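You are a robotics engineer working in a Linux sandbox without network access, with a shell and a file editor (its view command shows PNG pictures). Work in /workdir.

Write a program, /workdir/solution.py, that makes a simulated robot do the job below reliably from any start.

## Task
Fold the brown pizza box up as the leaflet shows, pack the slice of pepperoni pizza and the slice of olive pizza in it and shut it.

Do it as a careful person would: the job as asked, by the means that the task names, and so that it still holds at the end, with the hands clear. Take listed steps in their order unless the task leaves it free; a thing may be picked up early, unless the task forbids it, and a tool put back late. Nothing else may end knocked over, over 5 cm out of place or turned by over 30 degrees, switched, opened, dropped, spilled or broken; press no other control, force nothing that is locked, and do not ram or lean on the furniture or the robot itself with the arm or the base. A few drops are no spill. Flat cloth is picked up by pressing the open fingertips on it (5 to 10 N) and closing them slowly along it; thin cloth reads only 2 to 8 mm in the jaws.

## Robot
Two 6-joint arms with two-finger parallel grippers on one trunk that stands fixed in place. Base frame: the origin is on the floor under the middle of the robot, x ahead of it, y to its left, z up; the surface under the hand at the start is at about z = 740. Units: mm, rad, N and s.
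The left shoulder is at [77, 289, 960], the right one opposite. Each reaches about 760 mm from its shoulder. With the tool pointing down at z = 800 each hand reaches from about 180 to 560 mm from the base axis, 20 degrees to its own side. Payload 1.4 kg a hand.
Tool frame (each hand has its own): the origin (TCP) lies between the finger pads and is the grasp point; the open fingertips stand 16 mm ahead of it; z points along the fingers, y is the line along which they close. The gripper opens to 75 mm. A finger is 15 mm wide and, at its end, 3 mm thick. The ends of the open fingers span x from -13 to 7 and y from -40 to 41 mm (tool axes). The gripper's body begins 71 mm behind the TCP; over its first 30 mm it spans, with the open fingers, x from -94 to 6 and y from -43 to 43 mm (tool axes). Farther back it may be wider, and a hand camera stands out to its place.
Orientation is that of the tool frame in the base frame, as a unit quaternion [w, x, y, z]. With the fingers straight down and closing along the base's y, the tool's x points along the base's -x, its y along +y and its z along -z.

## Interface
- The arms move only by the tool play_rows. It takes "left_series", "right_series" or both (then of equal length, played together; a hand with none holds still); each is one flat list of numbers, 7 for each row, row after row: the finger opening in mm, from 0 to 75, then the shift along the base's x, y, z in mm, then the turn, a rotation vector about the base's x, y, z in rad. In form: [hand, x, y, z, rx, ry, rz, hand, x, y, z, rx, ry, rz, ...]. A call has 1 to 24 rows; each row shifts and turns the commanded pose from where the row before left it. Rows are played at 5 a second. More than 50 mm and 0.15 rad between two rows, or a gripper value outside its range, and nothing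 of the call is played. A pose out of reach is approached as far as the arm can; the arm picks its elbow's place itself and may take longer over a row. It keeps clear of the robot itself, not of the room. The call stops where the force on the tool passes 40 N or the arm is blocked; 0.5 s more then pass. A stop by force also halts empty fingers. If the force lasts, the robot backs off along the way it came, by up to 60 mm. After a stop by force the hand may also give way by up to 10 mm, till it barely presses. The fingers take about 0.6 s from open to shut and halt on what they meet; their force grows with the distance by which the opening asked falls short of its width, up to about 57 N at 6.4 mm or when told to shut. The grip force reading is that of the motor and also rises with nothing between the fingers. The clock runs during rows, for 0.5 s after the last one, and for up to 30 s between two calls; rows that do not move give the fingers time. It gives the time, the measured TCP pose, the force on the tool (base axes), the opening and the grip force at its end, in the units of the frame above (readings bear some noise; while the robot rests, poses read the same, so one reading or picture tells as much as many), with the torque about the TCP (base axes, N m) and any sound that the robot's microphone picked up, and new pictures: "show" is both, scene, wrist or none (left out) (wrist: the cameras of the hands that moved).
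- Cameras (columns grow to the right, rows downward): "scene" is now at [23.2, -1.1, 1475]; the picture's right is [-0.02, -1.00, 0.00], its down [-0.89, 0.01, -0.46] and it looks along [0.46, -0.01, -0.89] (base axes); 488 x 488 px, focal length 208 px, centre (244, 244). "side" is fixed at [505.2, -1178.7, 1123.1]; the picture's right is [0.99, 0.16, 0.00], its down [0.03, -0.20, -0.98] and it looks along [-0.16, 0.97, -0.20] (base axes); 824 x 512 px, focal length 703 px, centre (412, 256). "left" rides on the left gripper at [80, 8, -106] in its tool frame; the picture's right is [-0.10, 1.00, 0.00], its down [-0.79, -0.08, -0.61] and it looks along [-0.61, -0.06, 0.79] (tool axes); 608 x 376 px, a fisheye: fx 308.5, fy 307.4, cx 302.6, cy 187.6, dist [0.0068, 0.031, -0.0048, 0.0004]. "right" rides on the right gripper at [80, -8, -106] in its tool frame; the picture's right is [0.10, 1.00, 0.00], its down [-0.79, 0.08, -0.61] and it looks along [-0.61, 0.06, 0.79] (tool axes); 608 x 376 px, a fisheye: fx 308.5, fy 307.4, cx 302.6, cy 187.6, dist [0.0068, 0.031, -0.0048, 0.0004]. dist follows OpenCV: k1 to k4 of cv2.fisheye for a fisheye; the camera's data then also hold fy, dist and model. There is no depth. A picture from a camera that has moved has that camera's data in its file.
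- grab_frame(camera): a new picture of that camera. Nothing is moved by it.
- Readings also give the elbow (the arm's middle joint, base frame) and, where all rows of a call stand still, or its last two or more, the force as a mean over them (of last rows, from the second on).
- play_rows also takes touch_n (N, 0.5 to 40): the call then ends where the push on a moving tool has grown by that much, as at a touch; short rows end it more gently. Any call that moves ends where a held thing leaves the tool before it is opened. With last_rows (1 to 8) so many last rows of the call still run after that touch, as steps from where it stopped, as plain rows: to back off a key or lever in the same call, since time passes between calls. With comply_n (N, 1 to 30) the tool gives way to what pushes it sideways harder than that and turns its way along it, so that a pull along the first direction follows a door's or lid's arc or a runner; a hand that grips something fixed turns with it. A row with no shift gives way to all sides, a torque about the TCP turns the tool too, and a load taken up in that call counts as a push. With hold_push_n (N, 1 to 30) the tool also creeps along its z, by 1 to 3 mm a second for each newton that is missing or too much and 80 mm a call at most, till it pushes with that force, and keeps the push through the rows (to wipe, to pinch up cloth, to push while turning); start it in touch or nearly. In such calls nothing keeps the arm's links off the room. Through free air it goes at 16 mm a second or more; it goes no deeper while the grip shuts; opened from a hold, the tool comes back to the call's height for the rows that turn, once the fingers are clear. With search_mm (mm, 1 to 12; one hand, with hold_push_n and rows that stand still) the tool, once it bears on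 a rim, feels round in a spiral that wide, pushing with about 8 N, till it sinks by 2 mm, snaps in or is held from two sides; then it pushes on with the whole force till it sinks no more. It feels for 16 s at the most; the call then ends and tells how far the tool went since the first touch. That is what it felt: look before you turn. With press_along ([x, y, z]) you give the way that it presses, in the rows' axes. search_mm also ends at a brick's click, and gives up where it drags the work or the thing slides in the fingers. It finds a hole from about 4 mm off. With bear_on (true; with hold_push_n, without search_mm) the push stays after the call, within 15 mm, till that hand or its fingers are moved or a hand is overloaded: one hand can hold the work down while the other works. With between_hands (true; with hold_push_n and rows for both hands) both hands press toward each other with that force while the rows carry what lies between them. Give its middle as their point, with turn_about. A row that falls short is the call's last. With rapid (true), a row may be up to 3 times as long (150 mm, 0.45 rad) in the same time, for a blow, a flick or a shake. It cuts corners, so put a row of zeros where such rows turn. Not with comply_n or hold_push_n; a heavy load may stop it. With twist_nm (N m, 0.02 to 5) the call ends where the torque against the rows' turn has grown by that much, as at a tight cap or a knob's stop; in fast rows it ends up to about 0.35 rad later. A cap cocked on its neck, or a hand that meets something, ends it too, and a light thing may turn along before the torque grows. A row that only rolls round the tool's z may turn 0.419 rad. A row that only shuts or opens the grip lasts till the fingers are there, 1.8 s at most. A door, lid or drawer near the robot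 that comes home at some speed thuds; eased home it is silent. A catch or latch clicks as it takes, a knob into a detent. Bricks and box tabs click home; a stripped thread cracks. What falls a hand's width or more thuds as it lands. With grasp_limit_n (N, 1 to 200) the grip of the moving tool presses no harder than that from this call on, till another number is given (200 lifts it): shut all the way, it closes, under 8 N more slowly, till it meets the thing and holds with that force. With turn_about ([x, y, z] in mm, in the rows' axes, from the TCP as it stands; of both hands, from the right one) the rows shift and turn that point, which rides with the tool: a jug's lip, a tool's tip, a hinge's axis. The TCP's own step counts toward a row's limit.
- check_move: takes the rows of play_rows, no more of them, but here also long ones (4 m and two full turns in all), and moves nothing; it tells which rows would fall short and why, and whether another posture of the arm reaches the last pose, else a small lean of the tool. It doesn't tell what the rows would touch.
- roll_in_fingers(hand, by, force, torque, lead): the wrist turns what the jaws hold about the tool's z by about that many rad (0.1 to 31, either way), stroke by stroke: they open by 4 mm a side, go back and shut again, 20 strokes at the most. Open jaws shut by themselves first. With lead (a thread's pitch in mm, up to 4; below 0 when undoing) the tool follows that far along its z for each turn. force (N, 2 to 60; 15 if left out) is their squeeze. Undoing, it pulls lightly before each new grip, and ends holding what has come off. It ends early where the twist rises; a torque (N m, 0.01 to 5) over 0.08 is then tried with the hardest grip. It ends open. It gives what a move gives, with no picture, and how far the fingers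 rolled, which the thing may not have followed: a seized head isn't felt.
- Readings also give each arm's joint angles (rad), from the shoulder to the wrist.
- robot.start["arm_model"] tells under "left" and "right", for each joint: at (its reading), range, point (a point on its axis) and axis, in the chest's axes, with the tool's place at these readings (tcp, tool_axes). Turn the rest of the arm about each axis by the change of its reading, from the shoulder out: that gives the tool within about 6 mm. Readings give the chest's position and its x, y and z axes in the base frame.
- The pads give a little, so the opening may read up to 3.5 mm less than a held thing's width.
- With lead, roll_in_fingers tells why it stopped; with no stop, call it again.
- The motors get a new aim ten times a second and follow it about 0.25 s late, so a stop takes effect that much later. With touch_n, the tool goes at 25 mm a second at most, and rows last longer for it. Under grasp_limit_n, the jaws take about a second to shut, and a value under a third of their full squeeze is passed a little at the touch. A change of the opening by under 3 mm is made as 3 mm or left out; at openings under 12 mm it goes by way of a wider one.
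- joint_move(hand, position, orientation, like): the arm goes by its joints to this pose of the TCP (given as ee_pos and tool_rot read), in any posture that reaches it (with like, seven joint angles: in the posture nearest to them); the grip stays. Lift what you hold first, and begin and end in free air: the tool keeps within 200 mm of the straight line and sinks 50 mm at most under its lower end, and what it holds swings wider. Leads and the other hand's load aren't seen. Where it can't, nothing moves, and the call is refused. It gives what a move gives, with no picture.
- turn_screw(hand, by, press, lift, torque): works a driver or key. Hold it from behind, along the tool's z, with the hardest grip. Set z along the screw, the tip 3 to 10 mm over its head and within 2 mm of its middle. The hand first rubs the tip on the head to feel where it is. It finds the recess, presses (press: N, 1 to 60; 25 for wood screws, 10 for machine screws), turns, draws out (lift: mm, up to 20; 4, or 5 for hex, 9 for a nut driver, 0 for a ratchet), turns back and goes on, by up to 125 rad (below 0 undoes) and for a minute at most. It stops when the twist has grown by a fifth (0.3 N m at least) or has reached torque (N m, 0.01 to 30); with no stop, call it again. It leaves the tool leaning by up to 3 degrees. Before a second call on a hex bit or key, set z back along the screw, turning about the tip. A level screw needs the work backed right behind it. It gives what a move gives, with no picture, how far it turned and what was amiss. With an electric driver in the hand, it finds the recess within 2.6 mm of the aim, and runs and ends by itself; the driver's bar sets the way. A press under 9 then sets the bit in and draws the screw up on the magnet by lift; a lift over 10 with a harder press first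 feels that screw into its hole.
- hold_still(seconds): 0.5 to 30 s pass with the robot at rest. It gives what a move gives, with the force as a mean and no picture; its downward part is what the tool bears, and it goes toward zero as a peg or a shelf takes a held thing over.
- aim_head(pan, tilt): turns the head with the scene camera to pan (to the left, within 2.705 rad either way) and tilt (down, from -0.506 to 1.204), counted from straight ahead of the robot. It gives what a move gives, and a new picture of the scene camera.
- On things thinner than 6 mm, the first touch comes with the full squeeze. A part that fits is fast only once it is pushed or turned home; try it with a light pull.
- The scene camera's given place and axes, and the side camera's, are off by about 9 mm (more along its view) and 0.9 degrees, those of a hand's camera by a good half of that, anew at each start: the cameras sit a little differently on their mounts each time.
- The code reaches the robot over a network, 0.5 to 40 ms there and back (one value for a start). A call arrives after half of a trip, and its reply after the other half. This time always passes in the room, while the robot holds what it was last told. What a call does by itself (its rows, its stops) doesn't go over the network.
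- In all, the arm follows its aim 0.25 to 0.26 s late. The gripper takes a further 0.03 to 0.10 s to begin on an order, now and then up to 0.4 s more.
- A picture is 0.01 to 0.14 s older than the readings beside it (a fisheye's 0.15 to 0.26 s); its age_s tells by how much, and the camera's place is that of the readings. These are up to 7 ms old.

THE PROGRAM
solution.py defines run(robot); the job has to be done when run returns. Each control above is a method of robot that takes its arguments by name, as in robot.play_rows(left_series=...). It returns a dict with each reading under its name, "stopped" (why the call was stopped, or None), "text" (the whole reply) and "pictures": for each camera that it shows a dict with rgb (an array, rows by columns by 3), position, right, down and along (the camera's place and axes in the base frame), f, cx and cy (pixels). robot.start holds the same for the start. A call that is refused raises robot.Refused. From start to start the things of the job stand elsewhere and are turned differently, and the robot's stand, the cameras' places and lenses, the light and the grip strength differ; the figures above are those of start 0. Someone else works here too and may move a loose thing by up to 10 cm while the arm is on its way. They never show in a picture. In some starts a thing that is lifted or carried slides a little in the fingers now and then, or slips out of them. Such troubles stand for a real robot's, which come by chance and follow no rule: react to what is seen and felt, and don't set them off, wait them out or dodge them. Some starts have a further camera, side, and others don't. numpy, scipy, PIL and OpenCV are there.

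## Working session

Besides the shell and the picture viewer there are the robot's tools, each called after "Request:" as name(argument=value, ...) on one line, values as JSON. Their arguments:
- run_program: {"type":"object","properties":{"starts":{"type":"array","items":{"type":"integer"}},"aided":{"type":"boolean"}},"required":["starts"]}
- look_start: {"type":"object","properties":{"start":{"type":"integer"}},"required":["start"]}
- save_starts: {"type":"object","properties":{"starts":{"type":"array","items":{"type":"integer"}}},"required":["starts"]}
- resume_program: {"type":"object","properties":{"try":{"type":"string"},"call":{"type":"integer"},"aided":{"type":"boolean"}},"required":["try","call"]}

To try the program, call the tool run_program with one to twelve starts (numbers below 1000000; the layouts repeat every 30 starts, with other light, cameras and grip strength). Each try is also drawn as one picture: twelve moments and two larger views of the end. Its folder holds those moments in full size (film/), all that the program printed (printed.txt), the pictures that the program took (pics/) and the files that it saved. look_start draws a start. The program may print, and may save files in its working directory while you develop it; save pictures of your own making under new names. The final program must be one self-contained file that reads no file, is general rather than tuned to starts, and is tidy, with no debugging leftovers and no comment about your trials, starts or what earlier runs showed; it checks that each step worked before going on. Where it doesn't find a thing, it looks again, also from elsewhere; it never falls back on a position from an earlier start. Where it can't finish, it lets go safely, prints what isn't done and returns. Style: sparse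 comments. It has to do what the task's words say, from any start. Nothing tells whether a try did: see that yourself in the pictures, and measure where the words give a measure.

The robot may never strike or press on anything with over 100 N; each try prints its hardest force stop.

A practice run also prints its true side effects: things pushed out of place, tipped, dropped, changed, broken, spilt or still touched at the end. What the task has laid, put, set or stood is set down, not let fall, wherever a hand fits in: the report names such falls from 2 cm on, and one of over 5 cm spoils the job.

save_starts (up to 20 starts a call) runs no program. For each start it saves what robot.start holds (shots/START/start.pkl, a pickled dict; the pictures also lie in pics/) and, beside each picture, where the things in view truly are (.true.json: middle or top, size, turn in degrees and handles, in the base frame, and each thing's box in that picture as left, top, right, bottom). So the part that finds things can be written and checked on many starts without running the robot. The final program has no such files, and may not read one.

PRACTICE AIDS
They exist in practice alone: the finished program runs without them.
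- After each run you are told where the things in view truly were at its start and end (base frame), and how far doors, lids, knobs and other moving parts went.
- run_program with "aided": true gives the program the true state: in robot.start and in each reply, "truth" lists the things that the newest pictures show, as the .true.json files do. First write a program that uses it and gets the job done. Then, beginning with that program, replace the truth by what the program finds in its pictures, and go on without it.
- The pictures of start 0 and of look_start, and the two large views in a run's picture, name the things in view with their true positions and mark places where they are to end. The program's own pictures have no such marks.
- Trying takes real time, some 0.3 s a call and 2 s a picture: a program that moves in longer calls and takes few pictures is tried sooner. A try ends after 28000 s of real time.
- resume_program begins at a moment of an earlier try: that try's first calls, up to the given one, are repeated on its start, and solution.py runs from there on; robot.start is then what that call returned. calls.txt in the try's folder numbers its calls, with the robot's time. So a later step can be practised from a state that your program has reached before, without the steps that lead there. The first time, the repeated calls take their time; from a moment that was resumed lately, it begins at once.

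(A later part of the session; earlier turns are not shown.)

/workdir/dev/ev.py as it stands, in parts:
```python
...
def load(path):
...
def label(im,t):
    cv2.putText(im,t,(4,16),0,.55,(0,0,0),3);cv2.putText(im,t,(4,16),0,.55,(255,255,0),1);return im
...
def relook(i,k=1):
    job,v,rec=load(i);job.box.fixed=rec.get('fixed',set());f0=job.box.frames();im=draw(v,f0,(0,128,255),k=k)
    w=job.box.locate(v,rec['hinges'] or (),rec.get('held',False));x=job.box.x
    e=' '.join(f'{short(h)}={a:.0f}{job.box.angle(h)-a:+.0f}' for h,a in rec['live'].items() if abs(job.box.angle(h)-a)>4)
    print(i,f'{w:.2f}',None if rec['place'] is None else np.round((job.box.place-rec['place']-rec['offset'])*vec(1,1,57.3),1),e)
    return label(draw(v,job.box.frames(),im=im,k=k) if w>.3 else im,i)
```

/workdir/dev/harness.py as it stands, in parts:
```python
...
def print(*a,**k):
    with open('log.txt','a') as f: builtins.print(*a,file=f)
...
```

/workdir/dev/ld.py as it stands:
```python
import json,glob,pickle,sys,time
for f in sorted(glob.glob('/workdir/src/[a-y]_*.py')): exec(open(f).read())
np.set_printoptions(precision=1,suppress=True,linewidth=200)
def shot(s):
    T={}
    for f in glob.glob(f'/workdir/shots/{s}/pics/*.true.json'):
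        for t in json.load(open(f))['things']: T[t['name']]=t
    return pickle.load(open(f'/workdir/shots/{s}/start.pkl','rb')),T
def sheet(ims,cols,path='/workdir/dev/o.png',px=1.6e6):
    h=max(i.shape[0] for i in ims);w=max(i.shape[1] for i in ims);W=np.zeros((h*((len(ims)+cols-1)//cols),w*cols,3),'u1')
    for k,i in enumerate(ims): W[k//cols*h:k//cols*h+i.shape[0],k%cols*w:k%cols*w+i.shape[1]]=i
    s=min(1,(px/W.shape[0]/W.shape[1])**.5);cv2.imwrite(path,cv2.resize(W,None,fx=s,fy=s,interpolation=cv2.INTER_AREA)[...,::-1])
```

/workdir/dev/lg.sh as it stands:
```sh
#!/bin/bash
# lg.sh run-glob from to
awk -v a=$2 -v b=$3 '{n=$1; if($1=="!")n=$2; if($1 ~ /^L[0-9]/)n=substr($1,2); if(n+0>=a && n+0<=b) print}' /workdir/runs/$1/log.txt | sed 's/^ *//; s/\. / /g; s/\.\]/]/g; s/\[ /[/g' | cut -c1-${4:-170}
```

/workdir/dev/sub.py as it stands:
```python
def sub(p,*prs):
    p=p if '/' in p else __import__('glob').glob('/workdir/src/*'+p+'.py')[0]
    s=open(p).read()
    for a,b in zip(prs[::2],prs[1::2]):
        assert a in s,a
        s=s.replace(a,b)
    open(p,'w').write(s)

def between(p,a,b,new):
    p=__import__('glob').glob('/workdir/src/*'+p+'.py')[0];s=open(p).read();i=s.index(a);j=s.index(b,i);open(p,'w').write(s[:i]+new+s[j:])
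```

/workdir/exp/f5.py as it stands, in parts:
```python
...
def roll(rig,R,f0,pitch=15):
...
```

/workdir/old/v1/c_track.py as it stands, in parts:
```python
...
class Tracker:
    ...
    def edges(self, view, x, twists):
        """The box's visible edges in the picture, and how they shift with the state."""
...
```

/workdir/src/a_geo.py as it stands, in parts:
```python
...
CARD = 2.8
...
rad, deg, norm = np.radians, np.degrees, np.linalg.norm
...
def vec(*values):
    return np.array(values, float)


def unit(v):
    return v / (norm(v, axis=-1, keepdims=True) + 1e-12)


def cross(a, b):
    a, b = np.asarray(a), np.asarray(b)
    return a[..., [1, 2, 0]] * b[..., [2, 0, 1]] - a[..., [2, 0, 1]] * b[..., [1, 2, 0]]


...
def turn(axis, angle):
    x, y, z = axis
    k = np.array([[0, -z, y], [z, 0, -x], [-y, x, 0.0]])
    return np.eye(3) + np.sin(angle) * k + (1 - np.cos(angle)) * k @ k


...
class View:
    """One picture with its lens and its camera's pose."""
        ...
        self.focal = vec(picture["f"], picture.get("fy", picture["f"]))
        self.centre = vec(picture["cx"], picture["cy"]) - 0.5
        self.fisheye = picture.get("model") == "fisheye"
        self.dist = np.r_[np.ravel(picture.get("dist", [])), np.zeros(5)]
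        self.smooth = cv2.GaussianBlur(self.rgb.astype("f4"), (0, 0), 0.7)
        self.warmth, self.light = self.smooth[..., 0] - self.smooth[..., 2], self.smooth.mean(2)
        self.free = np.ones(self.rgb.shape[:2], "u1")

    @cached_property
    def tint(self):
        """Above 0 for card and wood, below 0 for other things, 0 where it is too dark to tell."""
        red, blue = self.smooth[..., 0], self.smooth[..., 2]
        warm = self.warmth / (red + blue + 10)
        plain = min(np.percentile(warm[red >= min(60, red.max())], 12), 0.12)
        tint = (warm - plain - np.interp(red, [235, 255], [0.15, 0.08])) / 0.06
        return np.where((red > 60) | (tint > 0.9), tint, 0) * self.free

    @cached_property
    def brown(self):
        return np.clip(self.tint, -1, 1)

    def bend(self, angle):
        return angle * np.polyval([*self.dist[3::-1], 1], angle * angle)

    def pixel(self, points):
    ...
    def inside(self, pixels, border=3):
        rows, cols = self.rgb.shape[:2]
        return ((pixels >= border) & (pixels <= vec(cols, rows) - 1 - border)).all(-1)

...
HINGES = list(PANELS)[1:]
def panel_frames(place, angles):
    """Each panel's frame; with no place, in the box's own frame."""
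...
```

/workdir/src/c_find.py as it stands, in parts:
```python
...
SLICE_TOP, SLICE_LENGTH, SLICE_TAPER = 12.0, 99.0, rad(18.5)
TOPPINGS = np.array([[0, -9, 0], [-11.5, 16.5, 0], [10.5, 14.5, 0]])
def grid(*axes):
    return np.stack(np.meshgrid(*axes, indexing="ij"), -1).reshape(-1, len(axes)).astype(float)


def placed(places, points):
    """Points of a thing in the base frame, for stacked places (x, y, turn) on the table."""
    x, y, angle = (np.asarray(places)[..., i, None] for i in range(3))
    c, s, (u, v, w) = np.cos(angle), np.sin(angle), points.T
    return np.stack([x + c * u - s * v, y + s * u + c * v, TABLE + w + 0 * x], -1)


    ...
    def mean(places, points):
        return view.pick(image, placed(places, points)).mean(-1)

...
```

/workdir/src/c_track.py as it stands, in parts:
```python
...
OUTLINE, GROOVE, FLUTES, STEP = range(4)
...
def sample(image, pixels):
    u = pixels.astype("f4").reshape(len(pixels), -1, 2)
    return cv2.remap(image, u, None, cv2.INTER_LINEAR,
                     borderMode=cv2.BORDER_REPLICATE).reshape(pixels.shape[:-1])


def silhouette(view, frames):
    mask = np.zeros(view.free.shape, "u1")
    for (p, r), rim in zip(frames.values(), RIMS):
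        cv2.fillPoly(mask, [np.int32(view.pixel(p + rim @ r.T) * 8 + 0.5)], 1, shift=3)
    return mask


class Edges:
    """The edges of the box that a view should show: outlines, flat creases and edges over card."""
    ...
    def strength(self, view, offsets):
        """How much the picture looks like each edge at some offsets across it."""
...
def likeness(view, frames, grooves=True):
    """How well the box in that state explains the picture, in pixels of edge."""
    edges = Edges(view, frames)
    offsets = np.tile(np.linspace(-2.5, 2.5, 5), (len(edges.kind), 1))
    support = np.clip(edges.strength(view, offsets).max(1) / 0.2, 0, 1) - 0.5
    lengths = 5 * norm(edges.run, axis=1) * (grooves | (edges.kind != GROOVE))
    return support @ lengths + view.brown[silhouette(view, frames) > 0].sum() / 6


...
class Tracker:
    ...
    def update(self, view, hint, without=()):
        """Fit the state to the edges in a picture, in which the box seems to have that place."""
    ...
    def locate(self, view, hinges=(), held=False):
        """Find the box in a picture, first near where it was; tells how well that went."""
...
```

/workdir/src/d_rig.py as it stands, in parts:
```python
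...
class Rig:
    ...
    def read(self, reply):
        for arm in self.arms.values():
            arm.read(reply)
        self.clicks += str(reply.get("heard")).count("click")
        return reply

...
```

```bash
cd /workdir && grep -A1 '^STEP 7' runs/067_start4/log.txt | cut -c1-200; dev/lg.sh 067_start4 371 389 175 | grep -v 'clench\|inspect'; echo; dev/lg.sh 067_start4 470 484 175 | grep -v 'clench\|inspect'; echo; dev/lg.sh 067_start3 122 133 150; cat > dev/cr.py <<'E'
import sys,re,glob
for f in sorted(glob.glob(f'/workdir/runs/{sys.argv[1]}/log.txt')):
    t=open(f).read();print('==',f.split('/')[-2])
    for part in t.split('  plan')[1:]:
        head=part.split('\n')[0]
        if 'Creaser' not in head: continue
        L=re.findall(r'  L(\d+) . (ok|NO)(-?[\d.]+)(?: e\[[^\]]*\])?.*? (s[+-]|w[+-]|flap)=(-?\d+)([+-]\d+)',part)
        if L: print('  ',re.sub(r'\.\d|cos[-\d.]+|Creaser|  +| \d+s','',head),L[0][0],L[0][3],' '.join(l[4]+(l[5] if abs(int(l[5]))>3 else '')+'N'*(l[1]=='NO') for l in L))
E
python3 dev/cr.py '067*'
```

```text
STEP 7 call 350 928s cpu89 roll the front wall over
  plan [418.6  86.6   7.4] r:Rolleroff-22.0,fli0.0,pit5.0,cos2.0 l:SideHolderalo30.0,fli180.0,lea40.0,cos3.0 1s
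L372 r ok0.63 e[0.3 -1.4  1.1] 
373 roll_front:2040 l[-87 31 28] lag[1.4 -1.2 0.3] w2.3 g29.0 F[-0 0 -2] | s-=84 416 85 753 6.0 5
374 roll_front:2040 l[-84 31 28] lag[-0.5 0.2 -0.2] w2.3 g28.6 F[0 0 -1] |  419 85 754 7.0 6
375 roll_front:2041 r[-24 -214 52] lag[1 3.5 1.7] w0.0 g38.5 F[1 1 -1] |  420 85 753 7.0 6
377 roll_front:2045 r[-23 -204 6] lag[1.1 0.7 1.2] w0.0 g38.9 F[-1 0 1] |  420 85 753 7.0 6
378 roll_front:2045 r[-22 -204 6] lag[-0.5 0.4 1.2] w0.0 g39.7 F[-1 0 0] |  420 85 753 7.0 6
379 roll_front:2045 r[-21 -203 9] lag[-0.5 -0.6 -1.5] w0.0 g39.2 F[-1 -1 1] |  420 85 753 7.0 6
380 roll_front:2045 r[-25 -203 6] lag[2.8 -0.4 1.2] w0.0 g39.1 F[1 -1 1] |  420 85 753 7.0 6
381 roll_front:2045 r[-26 -200 2] lag[3.9 0.9 2.3] w0.0 g39.2 F[1 0 1] |  420 86 753 7.0 6
382 roll_front:2045 r[-22 -199 3] lag[0.3 -0.6 1.5] w0.0 g38.5 F[-1 -1 0] |  420 86 753 7.0 6
383 roll_front:2045 r[-20 -200 4] lag[-1 0.5 0.5] w0.0 g39.3 F[-1 1 1] |  420 86 753 7.0 6
384 roll_front:2045 r[-22 -199 4] lag[0.2 -0.1 0.5] w0.0 g39.1 F[0 1 1] |  420 86 753 7.0 6
385 roll_front:2047 r[-21 -189 7] lag[-1.5 1.3 -1.5] w0.0 g39.6 F[2 -2 -0] | front=2 421 87 752 7.0 6
386 roll_front:2052 l[-95 44 3] lag[6.8 -11.8 3.6] w2.3 g28.6 F[-4 7 30] r[-22 -84 92] lag[0.2 -2.1 -5.3] w0.0 g38.8 F[-2 -0 1] | s-=90 410 95 741 8.0 0
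387 roll_front:2052 r[-24 -77 90] lag[1.6 -8.9 -3.1] w0.0 g39.6 F[-2 -1 0] |  410 95 741 8.0 0
388 roll_front:2057 r[-19 -84 89] lag[1.1 -9.2 -2.9] w0.0 g39.2 F[-1 -1 0] |  411 95 741 8.0 0
L389 r ok0.76 e[0  -0.4  0.3] front=1-4 top=1+5 
! 389 FAILED the front wall stayed down roll_front:2058

470 roll_front:2040 l[-85 32 29] lag[-2.1 1 -1.2] w2.3 g28.8 F[1 -1 -1] |  431 89 754 8.0 6
471 roll_front:2040 l[-85 33 29] lag[-1.8 -0 -0.9] w2.3 g28.9 F[-0 -0 -1] |  430 89 754 8.0 6
472 roll_front:2040 l[-86 33 29] lag[-1.1 0.4 -0.8] w2.3 g29.3 F[1 0 -1] |  430 89 754 8.0 6
473 roll_front:2041 r[-25 -213 55] lag[2.2 2.1 -0.6] w0.0 g39.5 F[1 -1 -1] |  430 89 754 8.0 6
475 roll_front:2045 r[-24 -203 6] lag[1.5 -0.6 1.9] w0.0 g39.4 F[0 -1 0] |  429 89 754 8.0 6
476 roll_front:2045 r[-21 -204 10] lag[-0.4 -0.4 -2.8] w0.0 g39.6 F[1 -0 -1] |  429 89 754 8.0 6
477 roll_front:2045 r[-22 -205 9] lag[0.5 0.7 -0.7] w0.0 g39.8 F[1 0 0] |  429 89 754 8.0 6
478 roll_front:2045 r[-24 -204 6] lag[2.5 -0.5 2.1] w0.0 g39.7 F[-1 -1 0] |  429 89 754 8.0 6
479 roll_front:2045 r[-23 -200 4] lag[0.2 0.2 0.8] w0.0 g39.9 F[1 -0 0] |  429 89 754 8.0 6
480 roll_front:2047 r[-22 -188 5] lag[0.2 -0.1 1 ] w0.0 g39.1 F[2 -2 -1] |  429 90 753 8.0 6
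481 roll_front:2052 l[-99 42 2] lag[12.9 -9.1 4.2] w2.3 g29.1 F[-3 5 30] r[-23 -90 88] lag[0.9 2.6 -0.4] w0.0 g39.1 F[-2 -2 1] | front=82 top=7 inner=6 s-=92 fe-=89 421 96 741
482 roll_front:2052 r[-23 -82 88] lag[0.8 -5 -0.3] w0.0 g39.5 F[-1 -2 1] | front=87 421 96 741 9.0 0
483 roll_front:2057 r[-16 -87 88] lag[0.8 -5.2 -0.4] w0.0 g39.7 F[-2 -2 1] |  421 96 741 9.0 0
L484 r ok0.77 e[1.7 0.9 0.6] front=87+1 

122 stroke:1955 l[104 -2 -1] lag[-2 2 1] w59.0 g7.2 F[4 -0 15] |  391 207 741 -6.0 0
123 stroke:1969 l[92 -1 10] lag[7.7 0.9 7 ] w51.2 g0.1 F[5 1 17] | s+=7 389 208 741 -6.0 0
124 crease:1928 l[145 -3 74] lag[0.5 2.8 -0.9] w74.6 g0.1 F[-3 0 -0] |  388 208 741 -6.0 0
L125 l ok0.72 e[-2  -0.7  0.3] s+=7-5 
126 stroke:1947 l[103 -2 14] lag[-0 1.6 -2.7] w74.6 g0.1 F[0 0 1] |  388 208 741 -6.0 0
127 stroke:1947 l[104 -3 11] lag[-1.7 0.2 -0.4] w74.6 g0.1 F[-1 -0 0] |  388 208 741 -6.0 0
128 stroke:1947 l[102 -2 10] lag[2 -0.6 0.8] w74.6 g0.0 F[1 1 0] |  388 208 741 -6.0 0
129 stroke:1947 l[103 -2 12] lag[0.6 -0.8 -1.2] w74.6 g0.1 F[-1 0 1] |  388 208 741 -6.0 0
130 stroke:1955 l[104 -2 -1] lag[-2 2.3 1.3] w56.3 g9.5 F[4 -1 15] | s+=9 388 208 741 -6.0 0
! 131 stopped in row 13 (left hand): the force on the tool passed its limit at 40 N (the readings are from after the
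131 stroke:1969 l[102 -1 8] lag[-2.7 0.8 8.7] w51.1 g0.0 F[-0 0 3] |  384 209 741 -7.0 0
! 133 FAILED stopped in row 13 (left hand): the force on the to raise_side:2372 crease:1933 stroke:1969 play:1077
== 067_start0
    [298 13429] l:pit0,hea-90, 52 s+ 0-4 10-10 21-6 30-5 42-5 56-4 68-4 74-5 78-5 78-4
    [402 181-9] l:pit0,hea90, 130 s- 0+7 0+7 0+8 0+8 0+8 0+7 0+8 0+8 1+6
    [404 183-9] l:pit0,hea90, 194 s- 0+4 15 25 30 41 62 73
    [404 177-7] l:pit0,hea-90, 501 w+ 0 10-8 20-7 28-4 31-4 56 94-25 100
    [348 165-4] l:pit0,hea90, 553 w- 0+5 0 21 40+4 64 92
    [351 165.-6] l:pit0,hea0, 596 flap 0+4 24 54
== 067_start1
    [387 18936] l:pit0,hea-90, 55 s+ 0 14-5 27 35 39 56 66 72 78
    [363 17334] l:pit0,hea270, 121 s- 0+7 19 31 45 66 72
== 067_start16
    [443 26344] l:pit0,hea-90, 55 s+ -0 11 22 34 49 67 73 77
    [433 25343] l:pit0,hea270, 115 s- 0 15 27 40 56 67 72 77
    [434 20118] l:pit0,hea-90, 421 w+ 0-4 11-8 24-4 41 71 94-25 100
    [415 1545] l:pit0,hea90, 491 w- 0 21 39 67 93
    [417 152.1] l:pit0,hea0, 531 flap 0 20 38 64
== 067_start27
    [379.11112] l:pit0,hea-90, 53 s+ 0 4-5 13 24 33 43 67 73-5 77
    [405 12322] l:pit0,hea270, 128 s- 0 15 29 44 70 75
    [41683-1] l:pit0,hea-90, 407 w+ 0 16-9 36 68 94
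    [41984-1] l:pit0,hea270, 444 w- 0 22 42 69 93
    [41685.-2. ] l:pit0,hea0, 476 flap 0 22 53
== 067_start3
    [417 231-5. ] l:pit0,hea90, 51 s- 0 10 20 31 42 64 70 72
    [384 209-5] l:pit0,hea-90, 118 s+ 0 7-5 8-4
    [375 209-6] l:pit0,hea90, 142 s+ 8 21 28 36 51 66 74 78
    [381.28823] l:pit0,hea90, 432 w+ 0 20-21 30-8 48-6 74-5 95-22 100-26 102-29 103-30
    [380 290.21] l:pit0,hea90, 500 w+ 103-33 103-30 104-32 104-26 104-31 104-24 104-27 104-31 104-28
    [409 29818] l:pit0,hea-90, 565 w+ 104-33 104-37 104-36 104-36 104-37 104-35 104-38 104-37 104
    [436 30714] l:pit0,hea270, 636 w- 0 0 21 35 63 92
    [437 309.13] l:pit0,hea0, 685 flap 0+4 20 34 12 25 61
== 067_start4
    [37492 -25] l:pit0,hea90, 56 s- 0 16 27 35 51 60 68 71 73
    [37790 -25] l:pit0,hea90, 115 s+ 0 4 15 28 40 68 75
    [419927. ] l:pit0,hea-90, 542 w+ 0 20 37 64 94-26 99-32 102
    [414879] l:pit0,hea270, 598 w- 0 22 38 64 94
    [413868] l:pit0,hea0, 635 flap 0+4 22 52
== 067_start5
    [408 155 -23] l:pit0,hea90, 69 s- 0 15 25 30 35 48 45
    [416 183 -25] l:pit0,hea270, 128 s- 45 66 71 73
    [413 181 -25] l:pit0,hea-90, 154 s+ 0-4 2+9 16 30 37 54 66 75
    [401.178-3] l:pit0,hea-90, 434 w+ 0 14-11 26-4 34 70 95-23 100
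    [394.143-4] l:pit0,hea270, 498 w- 0 21 36 65 93
    [391 146-5] l:pit0,hea0, 537 flap 0+13 21 38 58
== 067_start6
    [352 2227] l:pit0,hea-90, 53 s+ 0 13 22 32 36 51 66 71 75
    [383 21510] l:pit0,hea270, 119 s- 0 17-4 28-4 37-4 48 69 75
    [419 22821] l:pit0,hea-90, 461 w+ 0-4 9-13 22 32
    [400 20715] l:pit0,hea-90, 502 w+ 32 62 95-24 100-32 102
    [415 1950] l:pit0,hea90, 553 w- 0 20 34 58 93
    [413.197-0] l:pit0,hea0, 594 flap 0+9 21+7 32 58
```

```bash
cd /workdir && export OMP_NUM_THREADS=1; grep 'w+=\(9[0-9]\|10[0-9]\|20\|9\|14\)-[12]' runs/067_start[3456]/log.txt | grep ' L' | cut -c1-110 | awk 'NR<4||/start[456]/'; cat > /tmp/r.py <<'E'
exec(open('/workdir/dev/ev.py').read())
ids=[]
for s,pat in ((3,r'w\+=20-'),(3,r'w\+=95-'),(4,r'w\+=94-'),(6,r'w\+=95-')):
    ids.append(f'67:{s}:'+re.search(r'  L(\d+) .*'+pat,open(f'/workdir/runs/067_start{s}/log.txt').read())[1])
sheet([relook(i,2)[:560,100:1116] for i in ids],2)
E
rm -f dev/o.png; python3 /tmp/r.py
```

```text
runs/067_start3/log.txt:  L440 l ok0.69 e[-4.3  3.3  0. ] w+=20-21 BAD
runs/067_start3/log.txt:  L469 l ok0.70 e[-6.7  1.8 -0.2] w+=95-22 BAD
runs/067_start3/log.txt:  L476 l ok0.70 e[-6.2  1.7 -0.4] w+=100-26 BAD
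runs/067_start4/log.txt:  L580 l ok0.71 e[-0.7 -1.3  0.1] w+=94-26 BAD
runs/067_start4/log.txt:  L593 l ok0.71 e[-0.9 -1.5  0. ] w+=102-1 
runs/067_start5/log.txt:  L442 l ok0.80 e[-4.2  0.6  0. ] w+=14-11 BAD
runs/067_start5/log.txt:  L473 l ok0.71 e[-4.9  0.1 -0.2] w+=95-23 BAD
runs/067_start5/log.txt:  L480 l ok0.80 e[-4.8  0.2 -0.2] w+=100-1 
runs/067_start6/log.txt:  L469 l ok0.76 e[ 0.8 -0.7  0.2] w+=9-13 BAD
runs/067_start6/log.txt:  L518 l ok0.67 e[ 0.9 -1.   0. ] w+=95-24 BAD
runs/067_start6/log.txt:  L531 l ok0.66 e[ 0.7 -1.4 -0. ] w+=102-2 
67:3:440 0.54 [-5.6  3.1  0. ] 
67:3:469 0.70 [-6.6  1.9 -0.2] w+=95-22
67:4:580 0.70 [-0.8 -1.3  0.1] w+=94-26
67:6:518 0.67 [ 0.9 -1.   0. ] w+=95-24
```

View /workdir/dev/o.png

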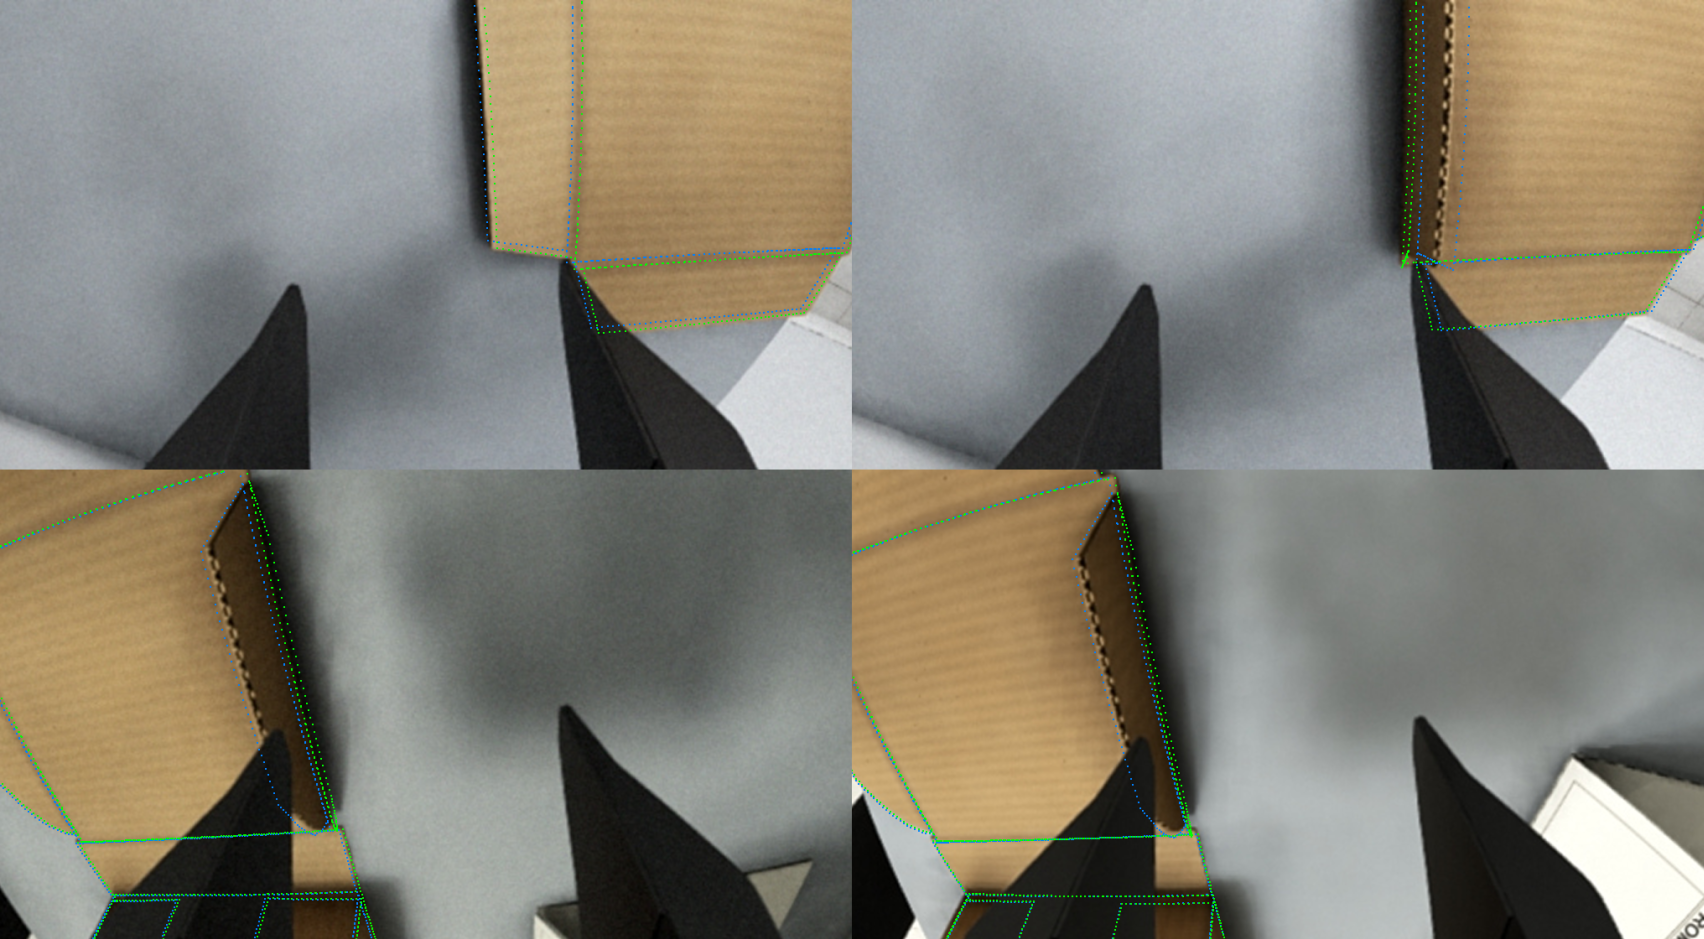

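```bash
cd /workdir && export OMP_NUM_THREADS=1; cat > /tmp/r.py <<'E'
exec(open('/workdir/dev/ev.py').read())
for i in ('67:4:580','67:3:469'):
    job,v,rec=load(i);job.box.locate(v,rec['hinges']);f=job.box.folds;h=('wing',1);k=HINGES.index(h)
    for a in (57,63,66,69,72,75,78,84,90,93,96,99,105):
        f[k]=rad(a);fr=panel_frames(job.box.place,f);e=Edges(v,fr)
        st=e.strength(v,np.tile(np.linspace(-2.5,2.5,5),(len(e.kind),1))).max(1);sup=(np.clip(st/.2,0,1)-.5)*5*norm(e.run,axis=1)
        own=e.panel==k+1
        print(a,round(likeness(v,fr,False)),*[f'{n}:{(own&(e.kind==j)).sum()}/{sup[own&(e.kind==j)].sum():.0f}/{st[own&(e.kind==j)].mean():.2f}' for j,n in enumerate('OGFS') if (own&(e.kind==j)).any()],'area',round(v.brown[silhouette(v,fr)>0].sum()/6))
E
python3 /tmp/r.py; cat dev/tr.py dev/trb.py dev/tr2.txt
```

```text
57 6673 O:8/-6/0.08 F:27/-86/0.00 S:2/2/0.31 area 6635
63 6771 O:8/-3/0.10 F:27/-85/0.01 area 6731
66 6827 O:6/-12/0.00 F:27/-27/0.08 area 6737
69 6838 O:6/-12/0.00 F:27/-19/0.10 area 6740
72 6796 F:27/-33/0.08 S:6/9/0.19 area 6691
75 6785 F:27/-42/0.08 S:6/9/0.18 area 6691
78 6765 O:4/-16/0.00 F:24/-41/0.07 S:6/2/0.12 area 6691
84 6703 O:32/-85/0.03 F:18/-28/0.10 S:8/-3/0.19 area 6691
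90 6797 O:32/-85/0.03 F:13/53/0.35 S:10/10/0.32 area 6691
93 6806 O:32/-86/0.03 F:13/53/0.37 S:10/21/0.42 area 6691
96 6806 O:32/-87/0.03 F:12/52/0.36 S:10/22/0.61 area 6691
99 6738 O:31/-86/0.02 F:13/-16/0.07 S:9/22/0.57 area 6691
105 6713 O:31/-86/0.02 F:13/-37/0.03 S:8/17/0.45 area 6691
57 6099 O:8/-9/-0.01 F:17/-71/0.00 area 6079
63 6212 O:6/-5/-0.03 F:17/-71/0.00 area 6190
66 6218 O:6/-5/-0.01 F:17/-71/0.00 area 6195
69 6283 F:17/-16/0.11 area 6199
72 6239 F:17/-15/0.11 area 6154
75 6123 F:16/-30/0.07 area 6054
78 6110 F:16/-35/0.06 area 6045
84 6035 O:21/-69/0.01 F:16/-41/0.04 area 6045
90 6143 O:21/-70/0.00 F:16/68/0.41 area 6045
93 6142 O:21/-70/0.00 F:16/68/0.29 area 6045
96 6042 O:21/-70/0.00 F:17/-33/0.06 area 6045
99 6027 O:21/-70/0.00 F:18/-47/0.04 area 6045
105 6021 O:21/-70/0.00 F:18/-51/0.03 S:3/-1/0.12 area 6045
"""Evaluate Tracker.locate on recorded looks: tr.py pattern"""
exec(open('/workdir/dev/ev.py').read())
from multiprocessing import Pool
def one(p):
    rec=pickle.load(open(p,'rb')) if p.endswith('pkl') else None
    if rec and (rec['hinges'] is None or rec['offset'] is None): return None
    job,v,rec=load(p);t0=time.process_time();job.box.fixed=rec.get('fixed',set());v.log=[];w=job.box.locate(v,rec['hinges'],rec.get('held',False));dt=time.process_time()-t0
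    t=rec['place'];k=vec(1,1,57.3)
    e=(job.box.place-t-rec['offset'])*k if t is not None else np.zeros(3);e0=(rec['x'][:3]-t-rec['offset'])*k if t is not None else np.zeros(3)
    A={h:(a,job.box.angle(h)-a,job.box.spread(h)) for h,a in rec['live'].items()}
    return dict(id=rec['id'],by='/'.join(rec['by'][-2:]),w=w,e=e,e0=e0,A=A,H=rec['hinges'],log=v.log,dt=dt,tilt=rec['T'].get('brown pizza box',{}).get('tilt'),x=job.box.x,cam=(v.p,v.r),sd=np.sqrt(np.diag(job.box.cov)[:3]))
def bad(r): return np.abs(r['e']*vec(1,1,2)).max()>6 or any(abs(r['A'][h][1])>5 for h in r['H'] if h in r['A'])
def line(r): return f"{r['id']} {r['by']} w{r['w']:.2f} e{r['e']} from{np.round(r['e0'])} t{r['tilt']} "+' '.join(f'{short(h)}={a:.0f}{d:+.0f}~{s:.0f}' for h,(a,d,s) in r['A'].items() if h in r['H'] or abs(d)>6)+' '+' '.join('/'.join(str(v) for v in l) for l in r['log'])
if __name__=='__main__':
    with Pool(2) as pool: R=[r for r in pool.map(one,paths(sys.argv[1]),8) if r]
    pickle.dump(R,open('/tmp/tr.pkl','wb'))
    print(len(R),'bad',sum(map(bad,R)),'time',np.mean([r['dt'] for r in R]))
    for by in sorted({r['by'] for r in R}):
        S=[r for r in R if r['by']==by];print(by,len(S),'bad',sum(map(bad,S)),'w',np.round(np.percentile([r['w'] for r in S],[50,90,100])*100),'e',np.percentile([norm(r['e'][:2]) for r in S],[50,90,100]))
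import sys;sys.path.insert(0,'/workdir/dev')
from tr import *
R=pickle.load(open('/tmp/tr.pkl','rb'))
def show(ids,cols=3,px=1.5e6,k=1):
    ims=[]
    for i in ids:
        r=[r for r in R if r['id']==i][0];job,v,rec=load(i);v.p,v.r=r['cam'];x=r['x']
        f=x[3:17].copy()
        for h,a in rec['live'].items(): f[HINGES.index(h)]=rad(a)
        im=draw(v,panel_frames(x[:3],f),(255,0,255),k=k);ims.append(label(draw(v,panel_frames(x[:3],x[3:17]),im=im,k=k),i))
    sheet(ims,cols,px=px)
if __name__=='__main__': exec(sys.argv[1])
for kind in ('side','wing','flap','front ear','back ear','back','front','lid'):
  D=np.array([r['A'][h] for r in R for h in r['H'] if h in r['A'] and (h==kind or h[0]==kind)])
  if not len(D): continue
  print(kind,end=': ')
  for a,b in ((-5,5),(5,25),(25,45),(45,65),(65,80),(80,130)):
    d=D[(D[:,0]>=a)&(D[:,0]<b),1]
    if len(d): print(f'{a}-{b} n{len(d)}',np.round(np.percentile(d,[0,15,50,85,100])).astype(int),end='; ')
  print()
print('w',np.round(100*np.percentile([r['w'] for r in R],[0,2,5,10,25,50,90])))
for r in R:
  if np.abs(r['e']*vec(1,1,2)).max()>6.5 or any(abs(r['A'][h][1])>10 for h in r['H'] if h in r['A']) or r['w']<.4: print(line(r)[:200])
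```

```bash
cd /workdir && export OMP_NUM_THREADS=1; cat > dev/tr3.txt <<'E'
for kind in ('side','wing','flap','front ear','back ear','back','front','lid'):
  D=np.array([r['A'][h] for r in R for h in r['H'] if h in r['A'] and (h==kind or h[0]==kind)])
  if not len(D): continue
  print(kind,end=': ')
  for a,b in ((-5,5),(5,25),(25,45),(45,65),(65,80),(80,130)):
    d=D[(D[:,0]>=a)&(D[:,0]<b),1]
    if len(d): print(f'{a}-{b} n{len(d)}',*np.round(np.percentile(d,[0,15,50,85,100])).astype(int),end='; ')
  print()
print('w',np.round(100*np.percentile([r['w'] for r in R],[0,2,5,10,25,50,90])),'angle>10:',sum(any(abs(r['A'][h][1])>10 for h in r['H'] if h in r['A']) for r in R),'place>8:',sum(np.abs(r['e']*vec(1,1,2)).max()>8 for r in R))
E
time python3 dev/tr.py '067*' | head -1; python3 dev/trb.py "$(cat dev/tr3.txt)"; cp /tmp/tr.pkl /tmp/tr_old.pkl; python3 - <<'E'
exec(open('dev/sub.py').read())
sub('geo',"""    def bend(self""","""    @cached_property
    def solid(self):
        \"\"\"Like brown, but 0 along the borders of the card.\"\"\"
        return np.minimum(self.brown, np.maximum(cv2.erode(self.brown, np.ones((7, 7), "u1")), 0))

    def bend(self""")
sub('track',"""    support = np.clip(edges.strength(view, offsets).max(1) / 0.2, 0, 1) - 0.5
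""","""    support = np.clip(edges.strength(view, offsets).max(1) / 0.2, 0, 1 + 0.6 * (edges.kind == FLUTES)) - 0.5
    support[(edges.kind == OUTLINE) & (sample(view.light, edges.pixel + 4 * edges.side) < 60)] = 0
""","view.brown[silhouette(view, frames) > 0]","view.solid[silhouette(view, frames) > 0]",
"""    edges = Edges(view, frames)
    offsets""","""    edges = Edges(view, frames)
    if not len(edges.kind):
        return 0
    offsets""")
E
python3 dev/tr.py '067*' | head -1; python3 dev/trb.py "$(cat dev/tr3.txt)"
```

```text
611 bad 73 time 0.6043302920900165
side: -5-5 n28 -5 -3 1 7 8; 5-25 n24 -10 -4 -1 1 3; 25-45 n33 -5 -2 -1 2 3; 45-65 n19 -4 -2 -1 1 2; 65-80 n108 -5 -2 -1 0 2; 
wing: -5-5 n16 -4 -3 -1 2 4; 5-25 n17 -13 -8 -2 0 0; 25-45 n17 -9 -4 -2 0 3; 45-65 n9 -6 -2 -1 1 1; 65-80 n6 -5 -3 -2 -1 1; 80-130 n42 -38 -35 -26 -1 0; 
flap: -5-5 n7 -1 0 4 10 13; 5-25 n8 -2 -1 2 2 7; 25-45 n5 0 1 1 3 3; 45-65 n12 -1 -1 0 1 3; 
front ear: -5-5 n16 -2 -1 0 1 1; 25-45 n2 0 0 2 3 3; 80-130 n16 0 1 1 2 2; 
back ear: -5-5 n16 0 0 0 0 0; 25-45 n6 -1 -1 0 0 1; 80-130 n30 -2 -2 0 0 1; 
back: 5-25 n12 -4 -2 0 2 4; 
front: -5-5 n2 -4 -4 -4 -3 -3; 5-25 n1 75 75 75 75 75; 25-45 n3 47 48 49 55 58; 80-130 n8 -2 -1 0 2 2; 
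lid: 45-65 n5 -1 -1 0 0 0; 
w [-30.  38.  49.  57.  65.  74.  85.] angle>10: 36 place>8: 5
611 bad 50 time 0.5680168318314237
side: -5-5 n28 -5 -3 1 8 8; 5-25 n24 -9 -4 -1 1 3; 25-45 n33 -5 -2 -1 2 3; 45-65 n19 -4 -2 -1 1 2; 65-80 n108 -5 -2 -1 0 3; 
wing: -5-5 n16 -4 -3 -1 2 3; 5-25 n17 -13 -7 -2 0 0; 25-45 n17 -8 -4 -2 0 3; 45-65 n9 -6 -2 -1 1 1; 65-80 n6 -5 -3 -2 -1 1; 80-130 n42 -6 -4 -2 -1 0; 
flap: -5-5 n7 -1 0 4 10 13; 5-25 n8 -2 -1 2 2 7; 25-45 n5 0 1 2 3 3; 45-65 n12 -1 -1 0 2 3; 
front ear: -5-5 n16 -2 -1 0 1 1; 25-45 n2 0 1 2 3 3; 80-130 n16 0 1 1 2 2; 
back ear: -5-5 n16 0 0 0 0 0; 25-45 n6 -1 -1 0 0 1; 80-130 n30 -2 -2 0 0 1; 
back: 5-25 n12 -4 -2 0 2 5; 
front: -5-5 n2 -4 -4 -4 -3 -3; 5-25 n1 75 75 75 75 75; 25-45 n3 47 48 49 55 58; 80-130 n8 -2 -1 0 2 2; 
lid: 45-65 n5 -1 -1 0 0 0; 
w [-30.  38.  49.  56.  65.  74.  85.] angle>10: 6 place>8: 5
real	3m15.367s
user	6m12.960s
sys	0m8.490s
```

```bash
cd /workdir && export OMP_NUM_THREADS=1; cat > dev/sl0.py <<'E'
"""Collect recorded slice looks -> /tmp/sl.pkl"""
exec(open('/workdir/dev/ev.py').read())
out=[]
for f in sorted(glob.glob('/workdir/runs/06[67]*/log.txt')):
    run=f.split('/')[-2];S={}
    for m in re.finditer(r'  S(\d+) (\w+) \[([^\]]*)\] ([\d.]+) \[([^\]]*)\]',open(f).read()):
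        p,e=(np.array(m[k].split(),float) for k in (3,5));S[m[1],m[2]]=((p-e)*vec(1,1,np.pi/180),float(m[4]),e)
    for (n,kind),(t,mark,e) in S.items():
        i=f'{run[:3]}:{run[9:]}:{n}';job,v,rec=load(i);z=rec['T'][f'slice of {kind} pizza']['centre'][2];floor=12 if z>759 else CARD if 751<z<754 else None
        c=vec(*t[:2],755)
        if floor is None or not v.inside(v.pixel(c),40) or norm(c-v.p)>350: continue
        out.append(dict(id=i,kind=kind,t=t,floor=floor,mark=mark,e=e,obl=deg(np.arccos(unit(v.p-c)[2])),far=norm(c-v.p),az=deg(np.arctan2(*((v.p-c)@turn(Z,t[2]))[:2])),view=v,by=rec['by'][-2]))
pickle.dump([dict(o,view=vars(o['view'])) for o in out],open('/tmp/sl.pkl','wb'));print(len(out))
ims=[]
for o in sorted([o for o in out if o['far']<235],key=lambda o:o['obl'])[::3][:18]:
    v=o['view'];g=grid(np.arange(70,-70,-.4),np.arange(-50,50,.4),[o['floor']+12])[:,[1,0,2]];p=o['t']+(o['e']*vec(1,1,np.pi/180) if o['mark']>.66 else 0)
    u=v.pixel(placed(p,g)).reshape(350,250,2).astype('f4');ims.append(label(cv2.remap(v.rgb,u,None,cv2.INTER_CUBIC),f"{o['id']} {o['obl']:.0f} {o['az']:.0f} {o['mark']}"))
sheet(ims,6)
E
rm -f dev/o.png; python3 dev/sl0.py
```

```text
100
```

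View /workdir/dev/o.png

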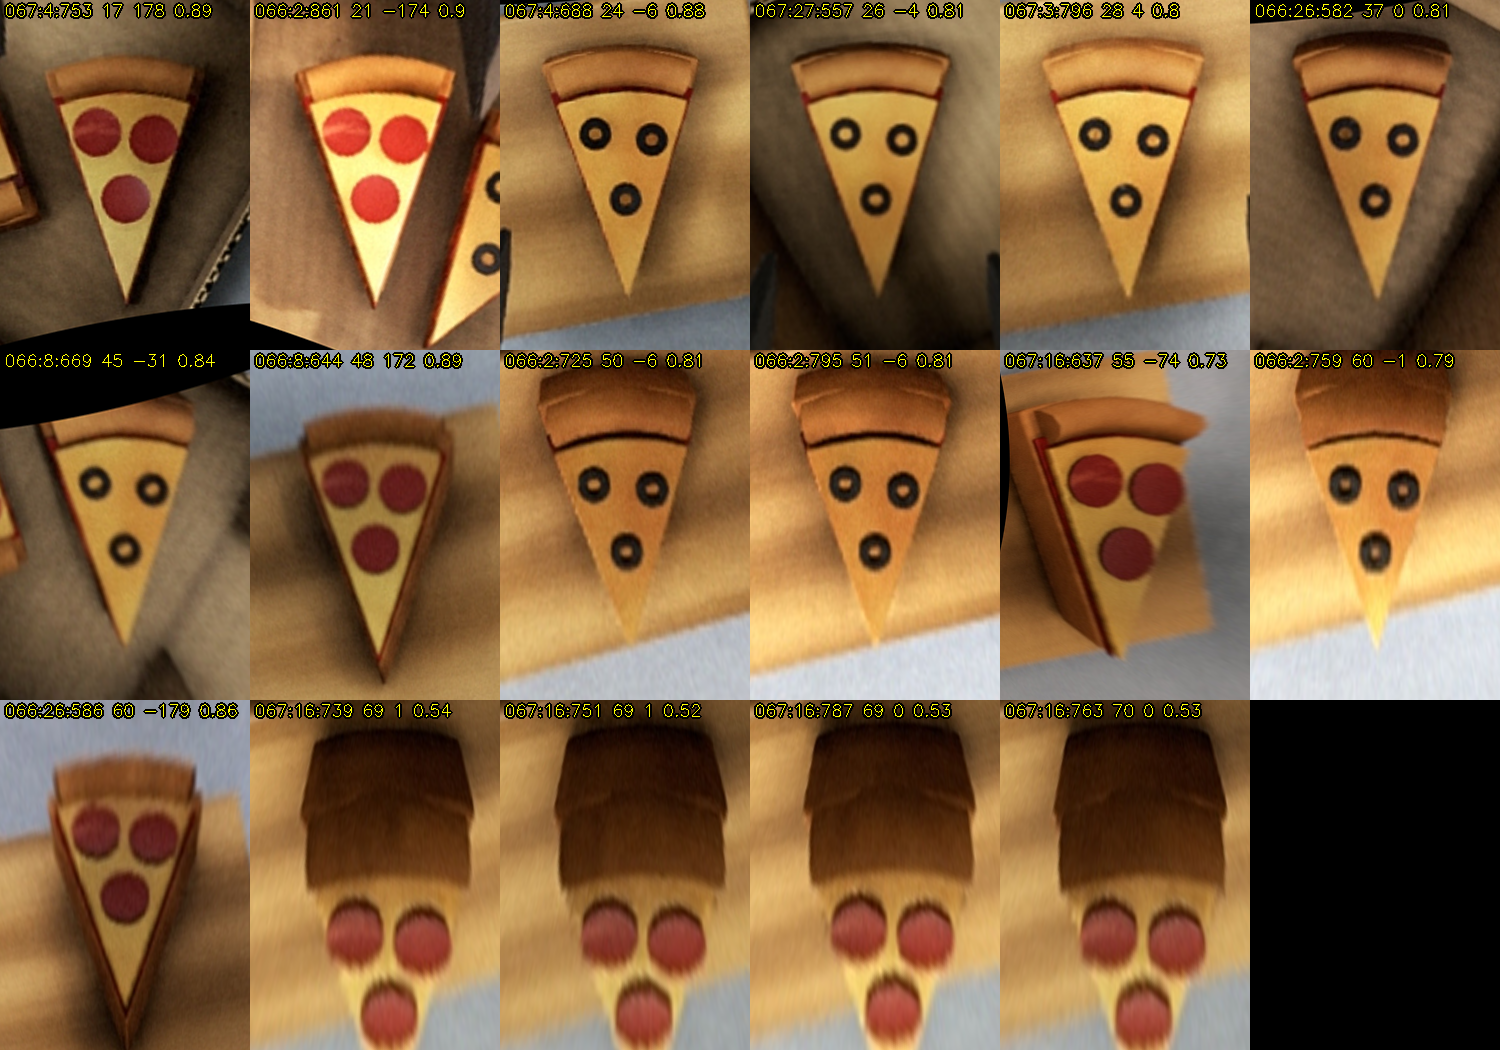

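```bash
cd /workdir && export OMP_NUM_THREADS=1; cat > dev/sl1.py <<'E'
exec(open('/workdir/dev/ev.py').read())
O=pickle.load(open('/tmp/sl.pkl','rb'))
for o in O: v=View.__new__(View);vars(v).update(o['view']);o['view']=v
def centres_of(view,kind,place,floor):
    green=np.log(view.smooth[...,1]+10)
    ring=np.array([turn(Z,a)[0] for a in rad(np.arange(0,360,7.5))]);steps=np.linspace(-2.5,2.5,21)
    centres=placed(place,TOPPINGS+Z*(floor+SLICE_TOP))
    for limit in (2,1,.6,.4,.4):
        pts=centres[:,None,None]+ring[:,None]*(steps+(9.5 if kind=='pepperoni' else 6.2))[:,None]
        rise=np.maximum(np.gradient(sample(green,view.pixel(pts)),axis=-1),1e-4)**3
        miss=rise@steps/rise.sum(-1);r=np.median(miss,1,keepdims=True)
        centres=centres+np.clip(miss-np.roll(miss,24,1),-2*limit,2*limit)@ring/48
    return centres,r
if __name__=='__main__':
  M=[]
  for o in O:
    if o['mark']<.66: continue
    v=o['view'];p=o['t']+o['e']*vec(1,1,np.pi/180);c,r=centres_of(v,o['kind'],p,o['floor']);m=c.mean(0)
    ac=unit(cross(Z,m-v.p));mod=(TOPPINGS-TOPPINGS.mean(0))@turn(Z,p[2]).T@ac;s=mod@((c-m)@ac)/(mod@mod);d=(m-v.p)*(1/s-1)
    D=norm(c-np.roll(c,1,0),axis=1)
    if o['obl']<45 and o['far']<260: M.append([o['kind']=='olive',*D])
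    if o['far']<260: print(o['id'],o['kind'][0],o['by'][:4],f"fl{o['floor']:.0f} ob{o['obl']:.0f} az{o['az']:.0f} far{o['far']:.0f} s{(s-1)*100:.1f}% dz{d[2]:.1f}",o['e'][:2],o['e'][:2]+d[:2])
  M=np.array(M);np.set_printoptions(precision=2)
  for k in (0,1): print(np.median(M[M[:,0]==k],0),M[M[:,0]==k].std(0))
  print(norm(TOPPINGS-np.roll(TOPPINGS,1,0),axis=1))
E
python3 dev/sl1.py
```

```text
066:2:642 p serv fl12 ob39 az175 far193 s2.9% dz4.1 [-1.4 -8.6] [-3.8 -5.5]
066:2:690 o serv fl12 ob50 az-4 far206 s4.9% dz5.7 [-0.1 -8.5] [-4.4 -2.4]
066:2:725 o serv fl12 ob50 az-6 far205 s5.0% dz5.8 [ 1.1 -8.1] [-3.4 -2.2]
066:2:759 o serv fl12 ob60 az-1 far200 s5.9% dz5.1 [  0.6 -10.5] [-4.6 -2.2]
066:2:795 o serv fl12 ob51 az-6 far201 s5.0% dz5.6 [ 1.1 -8. ] [-3.4 -2.1]
066:2:833 o serv fl12 ob25 az-152 far208 s3.5% dz6.1 [-5.   2.9] [-4.5 -0.4]
066:2:861 p serv fl3 ob21 az-174 far213 s3.6% dz6.9 [-2.8 -2.4] [-5.3 -1. ]
066:2:861 o serv fl3 ob21 az-167 far212 s4.7% dz8.9 [-5.  -5.5] [-6.3 -1.9]
066:26:558 o serv fl12 ob46 az2 far221 s2.9% dz4.2 [-3.2  4.7] [-5.7  1.1]
066:26:582 o serv fl3 ob37 az0 far210 s4.4% dz7.1 [-3.6  5.9] [-1.8  0.9]
066:26:586 p serv fl12 ob60 az-179 far201 s3.3% dz2.9 [-0.6  9.9] [-4.1  5. ]
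066:8:605 o serv fl12 ob60 az-7 far211 s6.3% dz5.8 [ 8.7 -5.7] [-1.8 -2.3]
066:8:644 p serv fl12 ob48 az172 far202 s2.8% dz3.5 [ 5.1 -6.5] [ 0.9 -5. ]
066:8:669 o serv fl3 ob45 az-31 far222 s2.9% dz4.3 [5.8 3.8] [ 4.1 -0.2]
067:0:647 o serv fl12 ob27 az-12 far218 s1.2% dz2.2 [-1.6  0.7] [-2.5  1.2]
067:0:671 o serv fl3 ob25 az-10 far223 s-0.8% dz-1.6 [1.9 2. ] [2.5 1.7]
067:0:675 p serv fl12 ob60 az178 far200 s6.4% dz5.5 [11.2 -9.6] [ 2.4 -2. ]
067:16:596 o serv fl12 ob52 az173 far195 s3.8% dz4.1 [ 1.6 -7.4] [-2.5 -3. ]
067:16:637 p rake fl12 ob55 az-74 far125 s11.8% dz6.6 [9.3 7.2] [-1.5  2.3]
067:27:531 o serv fl12 ob28 az-4 far217 s2.1% dz3.7 [-2.7  1.9] [-2.5 -0. ]
067:27:557 o serv fl3 ob26 az-4 far229 s2.5% dz5.0 [0.6 1.9] [-1.5  2.9]
067:27:573 p serv fl12 ob49 az-179 far203 s2.7% dz3.3 [-1.2  8.5] [-1.5  4. ]
067:3:796 o serv fl12 ob28 az4 far216 s5.5% dz9.5 [6.3 2.8] [ 2.1 -0.5]
067:3:819 o serv fl3 ob24 az4 far211 s3.4% dz6.4 [2.6 0.7] [-0.1  0.2]
067:3:824 p serv fl12 ob58 az179 far191 s7.1% dz6.2 [11.9 10.5] [3.  2.3]
067:3:845 o serv fl3 ob52 az-59 far197 s4.2% dz5.0 [ 2.6 10.2] [1.  3.8]
067:4:688 o serv fl12 ob24 az-6 far202 s2.0% dz3.5 [-0.2 -1. ] [-1.7 -0.7]
067:4:710 o serv fl3 ob23 az-5 far210 s2.7% dz5.2 [-1.3  1.8] [0.2 0.4]
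067:4:729 p serv fl12 ob19 az178 far195 s2.7% dz4.5 [ 0.4 -3.9] [-1.4 -3.3]
067:4:753 p serv fl3 ob17 az178 far210 s1.2% dz2.3 [-1.9  3.7] [-1.3  3.1]
067:5:596 o serv fl12 ob44 az0 far208 s4.6% dz6.1 [ 4.7 -3.2] [-1.3 -1.6]
067:5:649 p serv fl12 ob50 az177 far192 s5.3% dz5.7 [ 9.8 -3.9] [ 1.8 -2. ]
067:6:655 o serv fl12 ob60 az-2 far201 s9.4% dz7.8 [14.   0.1] [-1.5  0.2]
067:6:679 o serv fl12 ob61 az-3 far202 s8.5% dz7.1 [13.6 -0.9] [-0.7 -0.8]
067:6:718 p serv fl12 ob47 az177 far189 s5.5% dz6.3 [ 9.5 -0.8] [ 1.5 -0.5]
067:6:743 p serv fl12 ob49 az174 far193 s4.9% dz5.5 [ 8.6 -1. ] [ 1. -1.]
[ 0.   26.32 29.12 22.79] [0.   0.12 0.17 0.19]
[ 1.   26.17 28.96 22.8 ] [0.   0.27 0.27 0.32]
[25.74 27.97 22.09]
```

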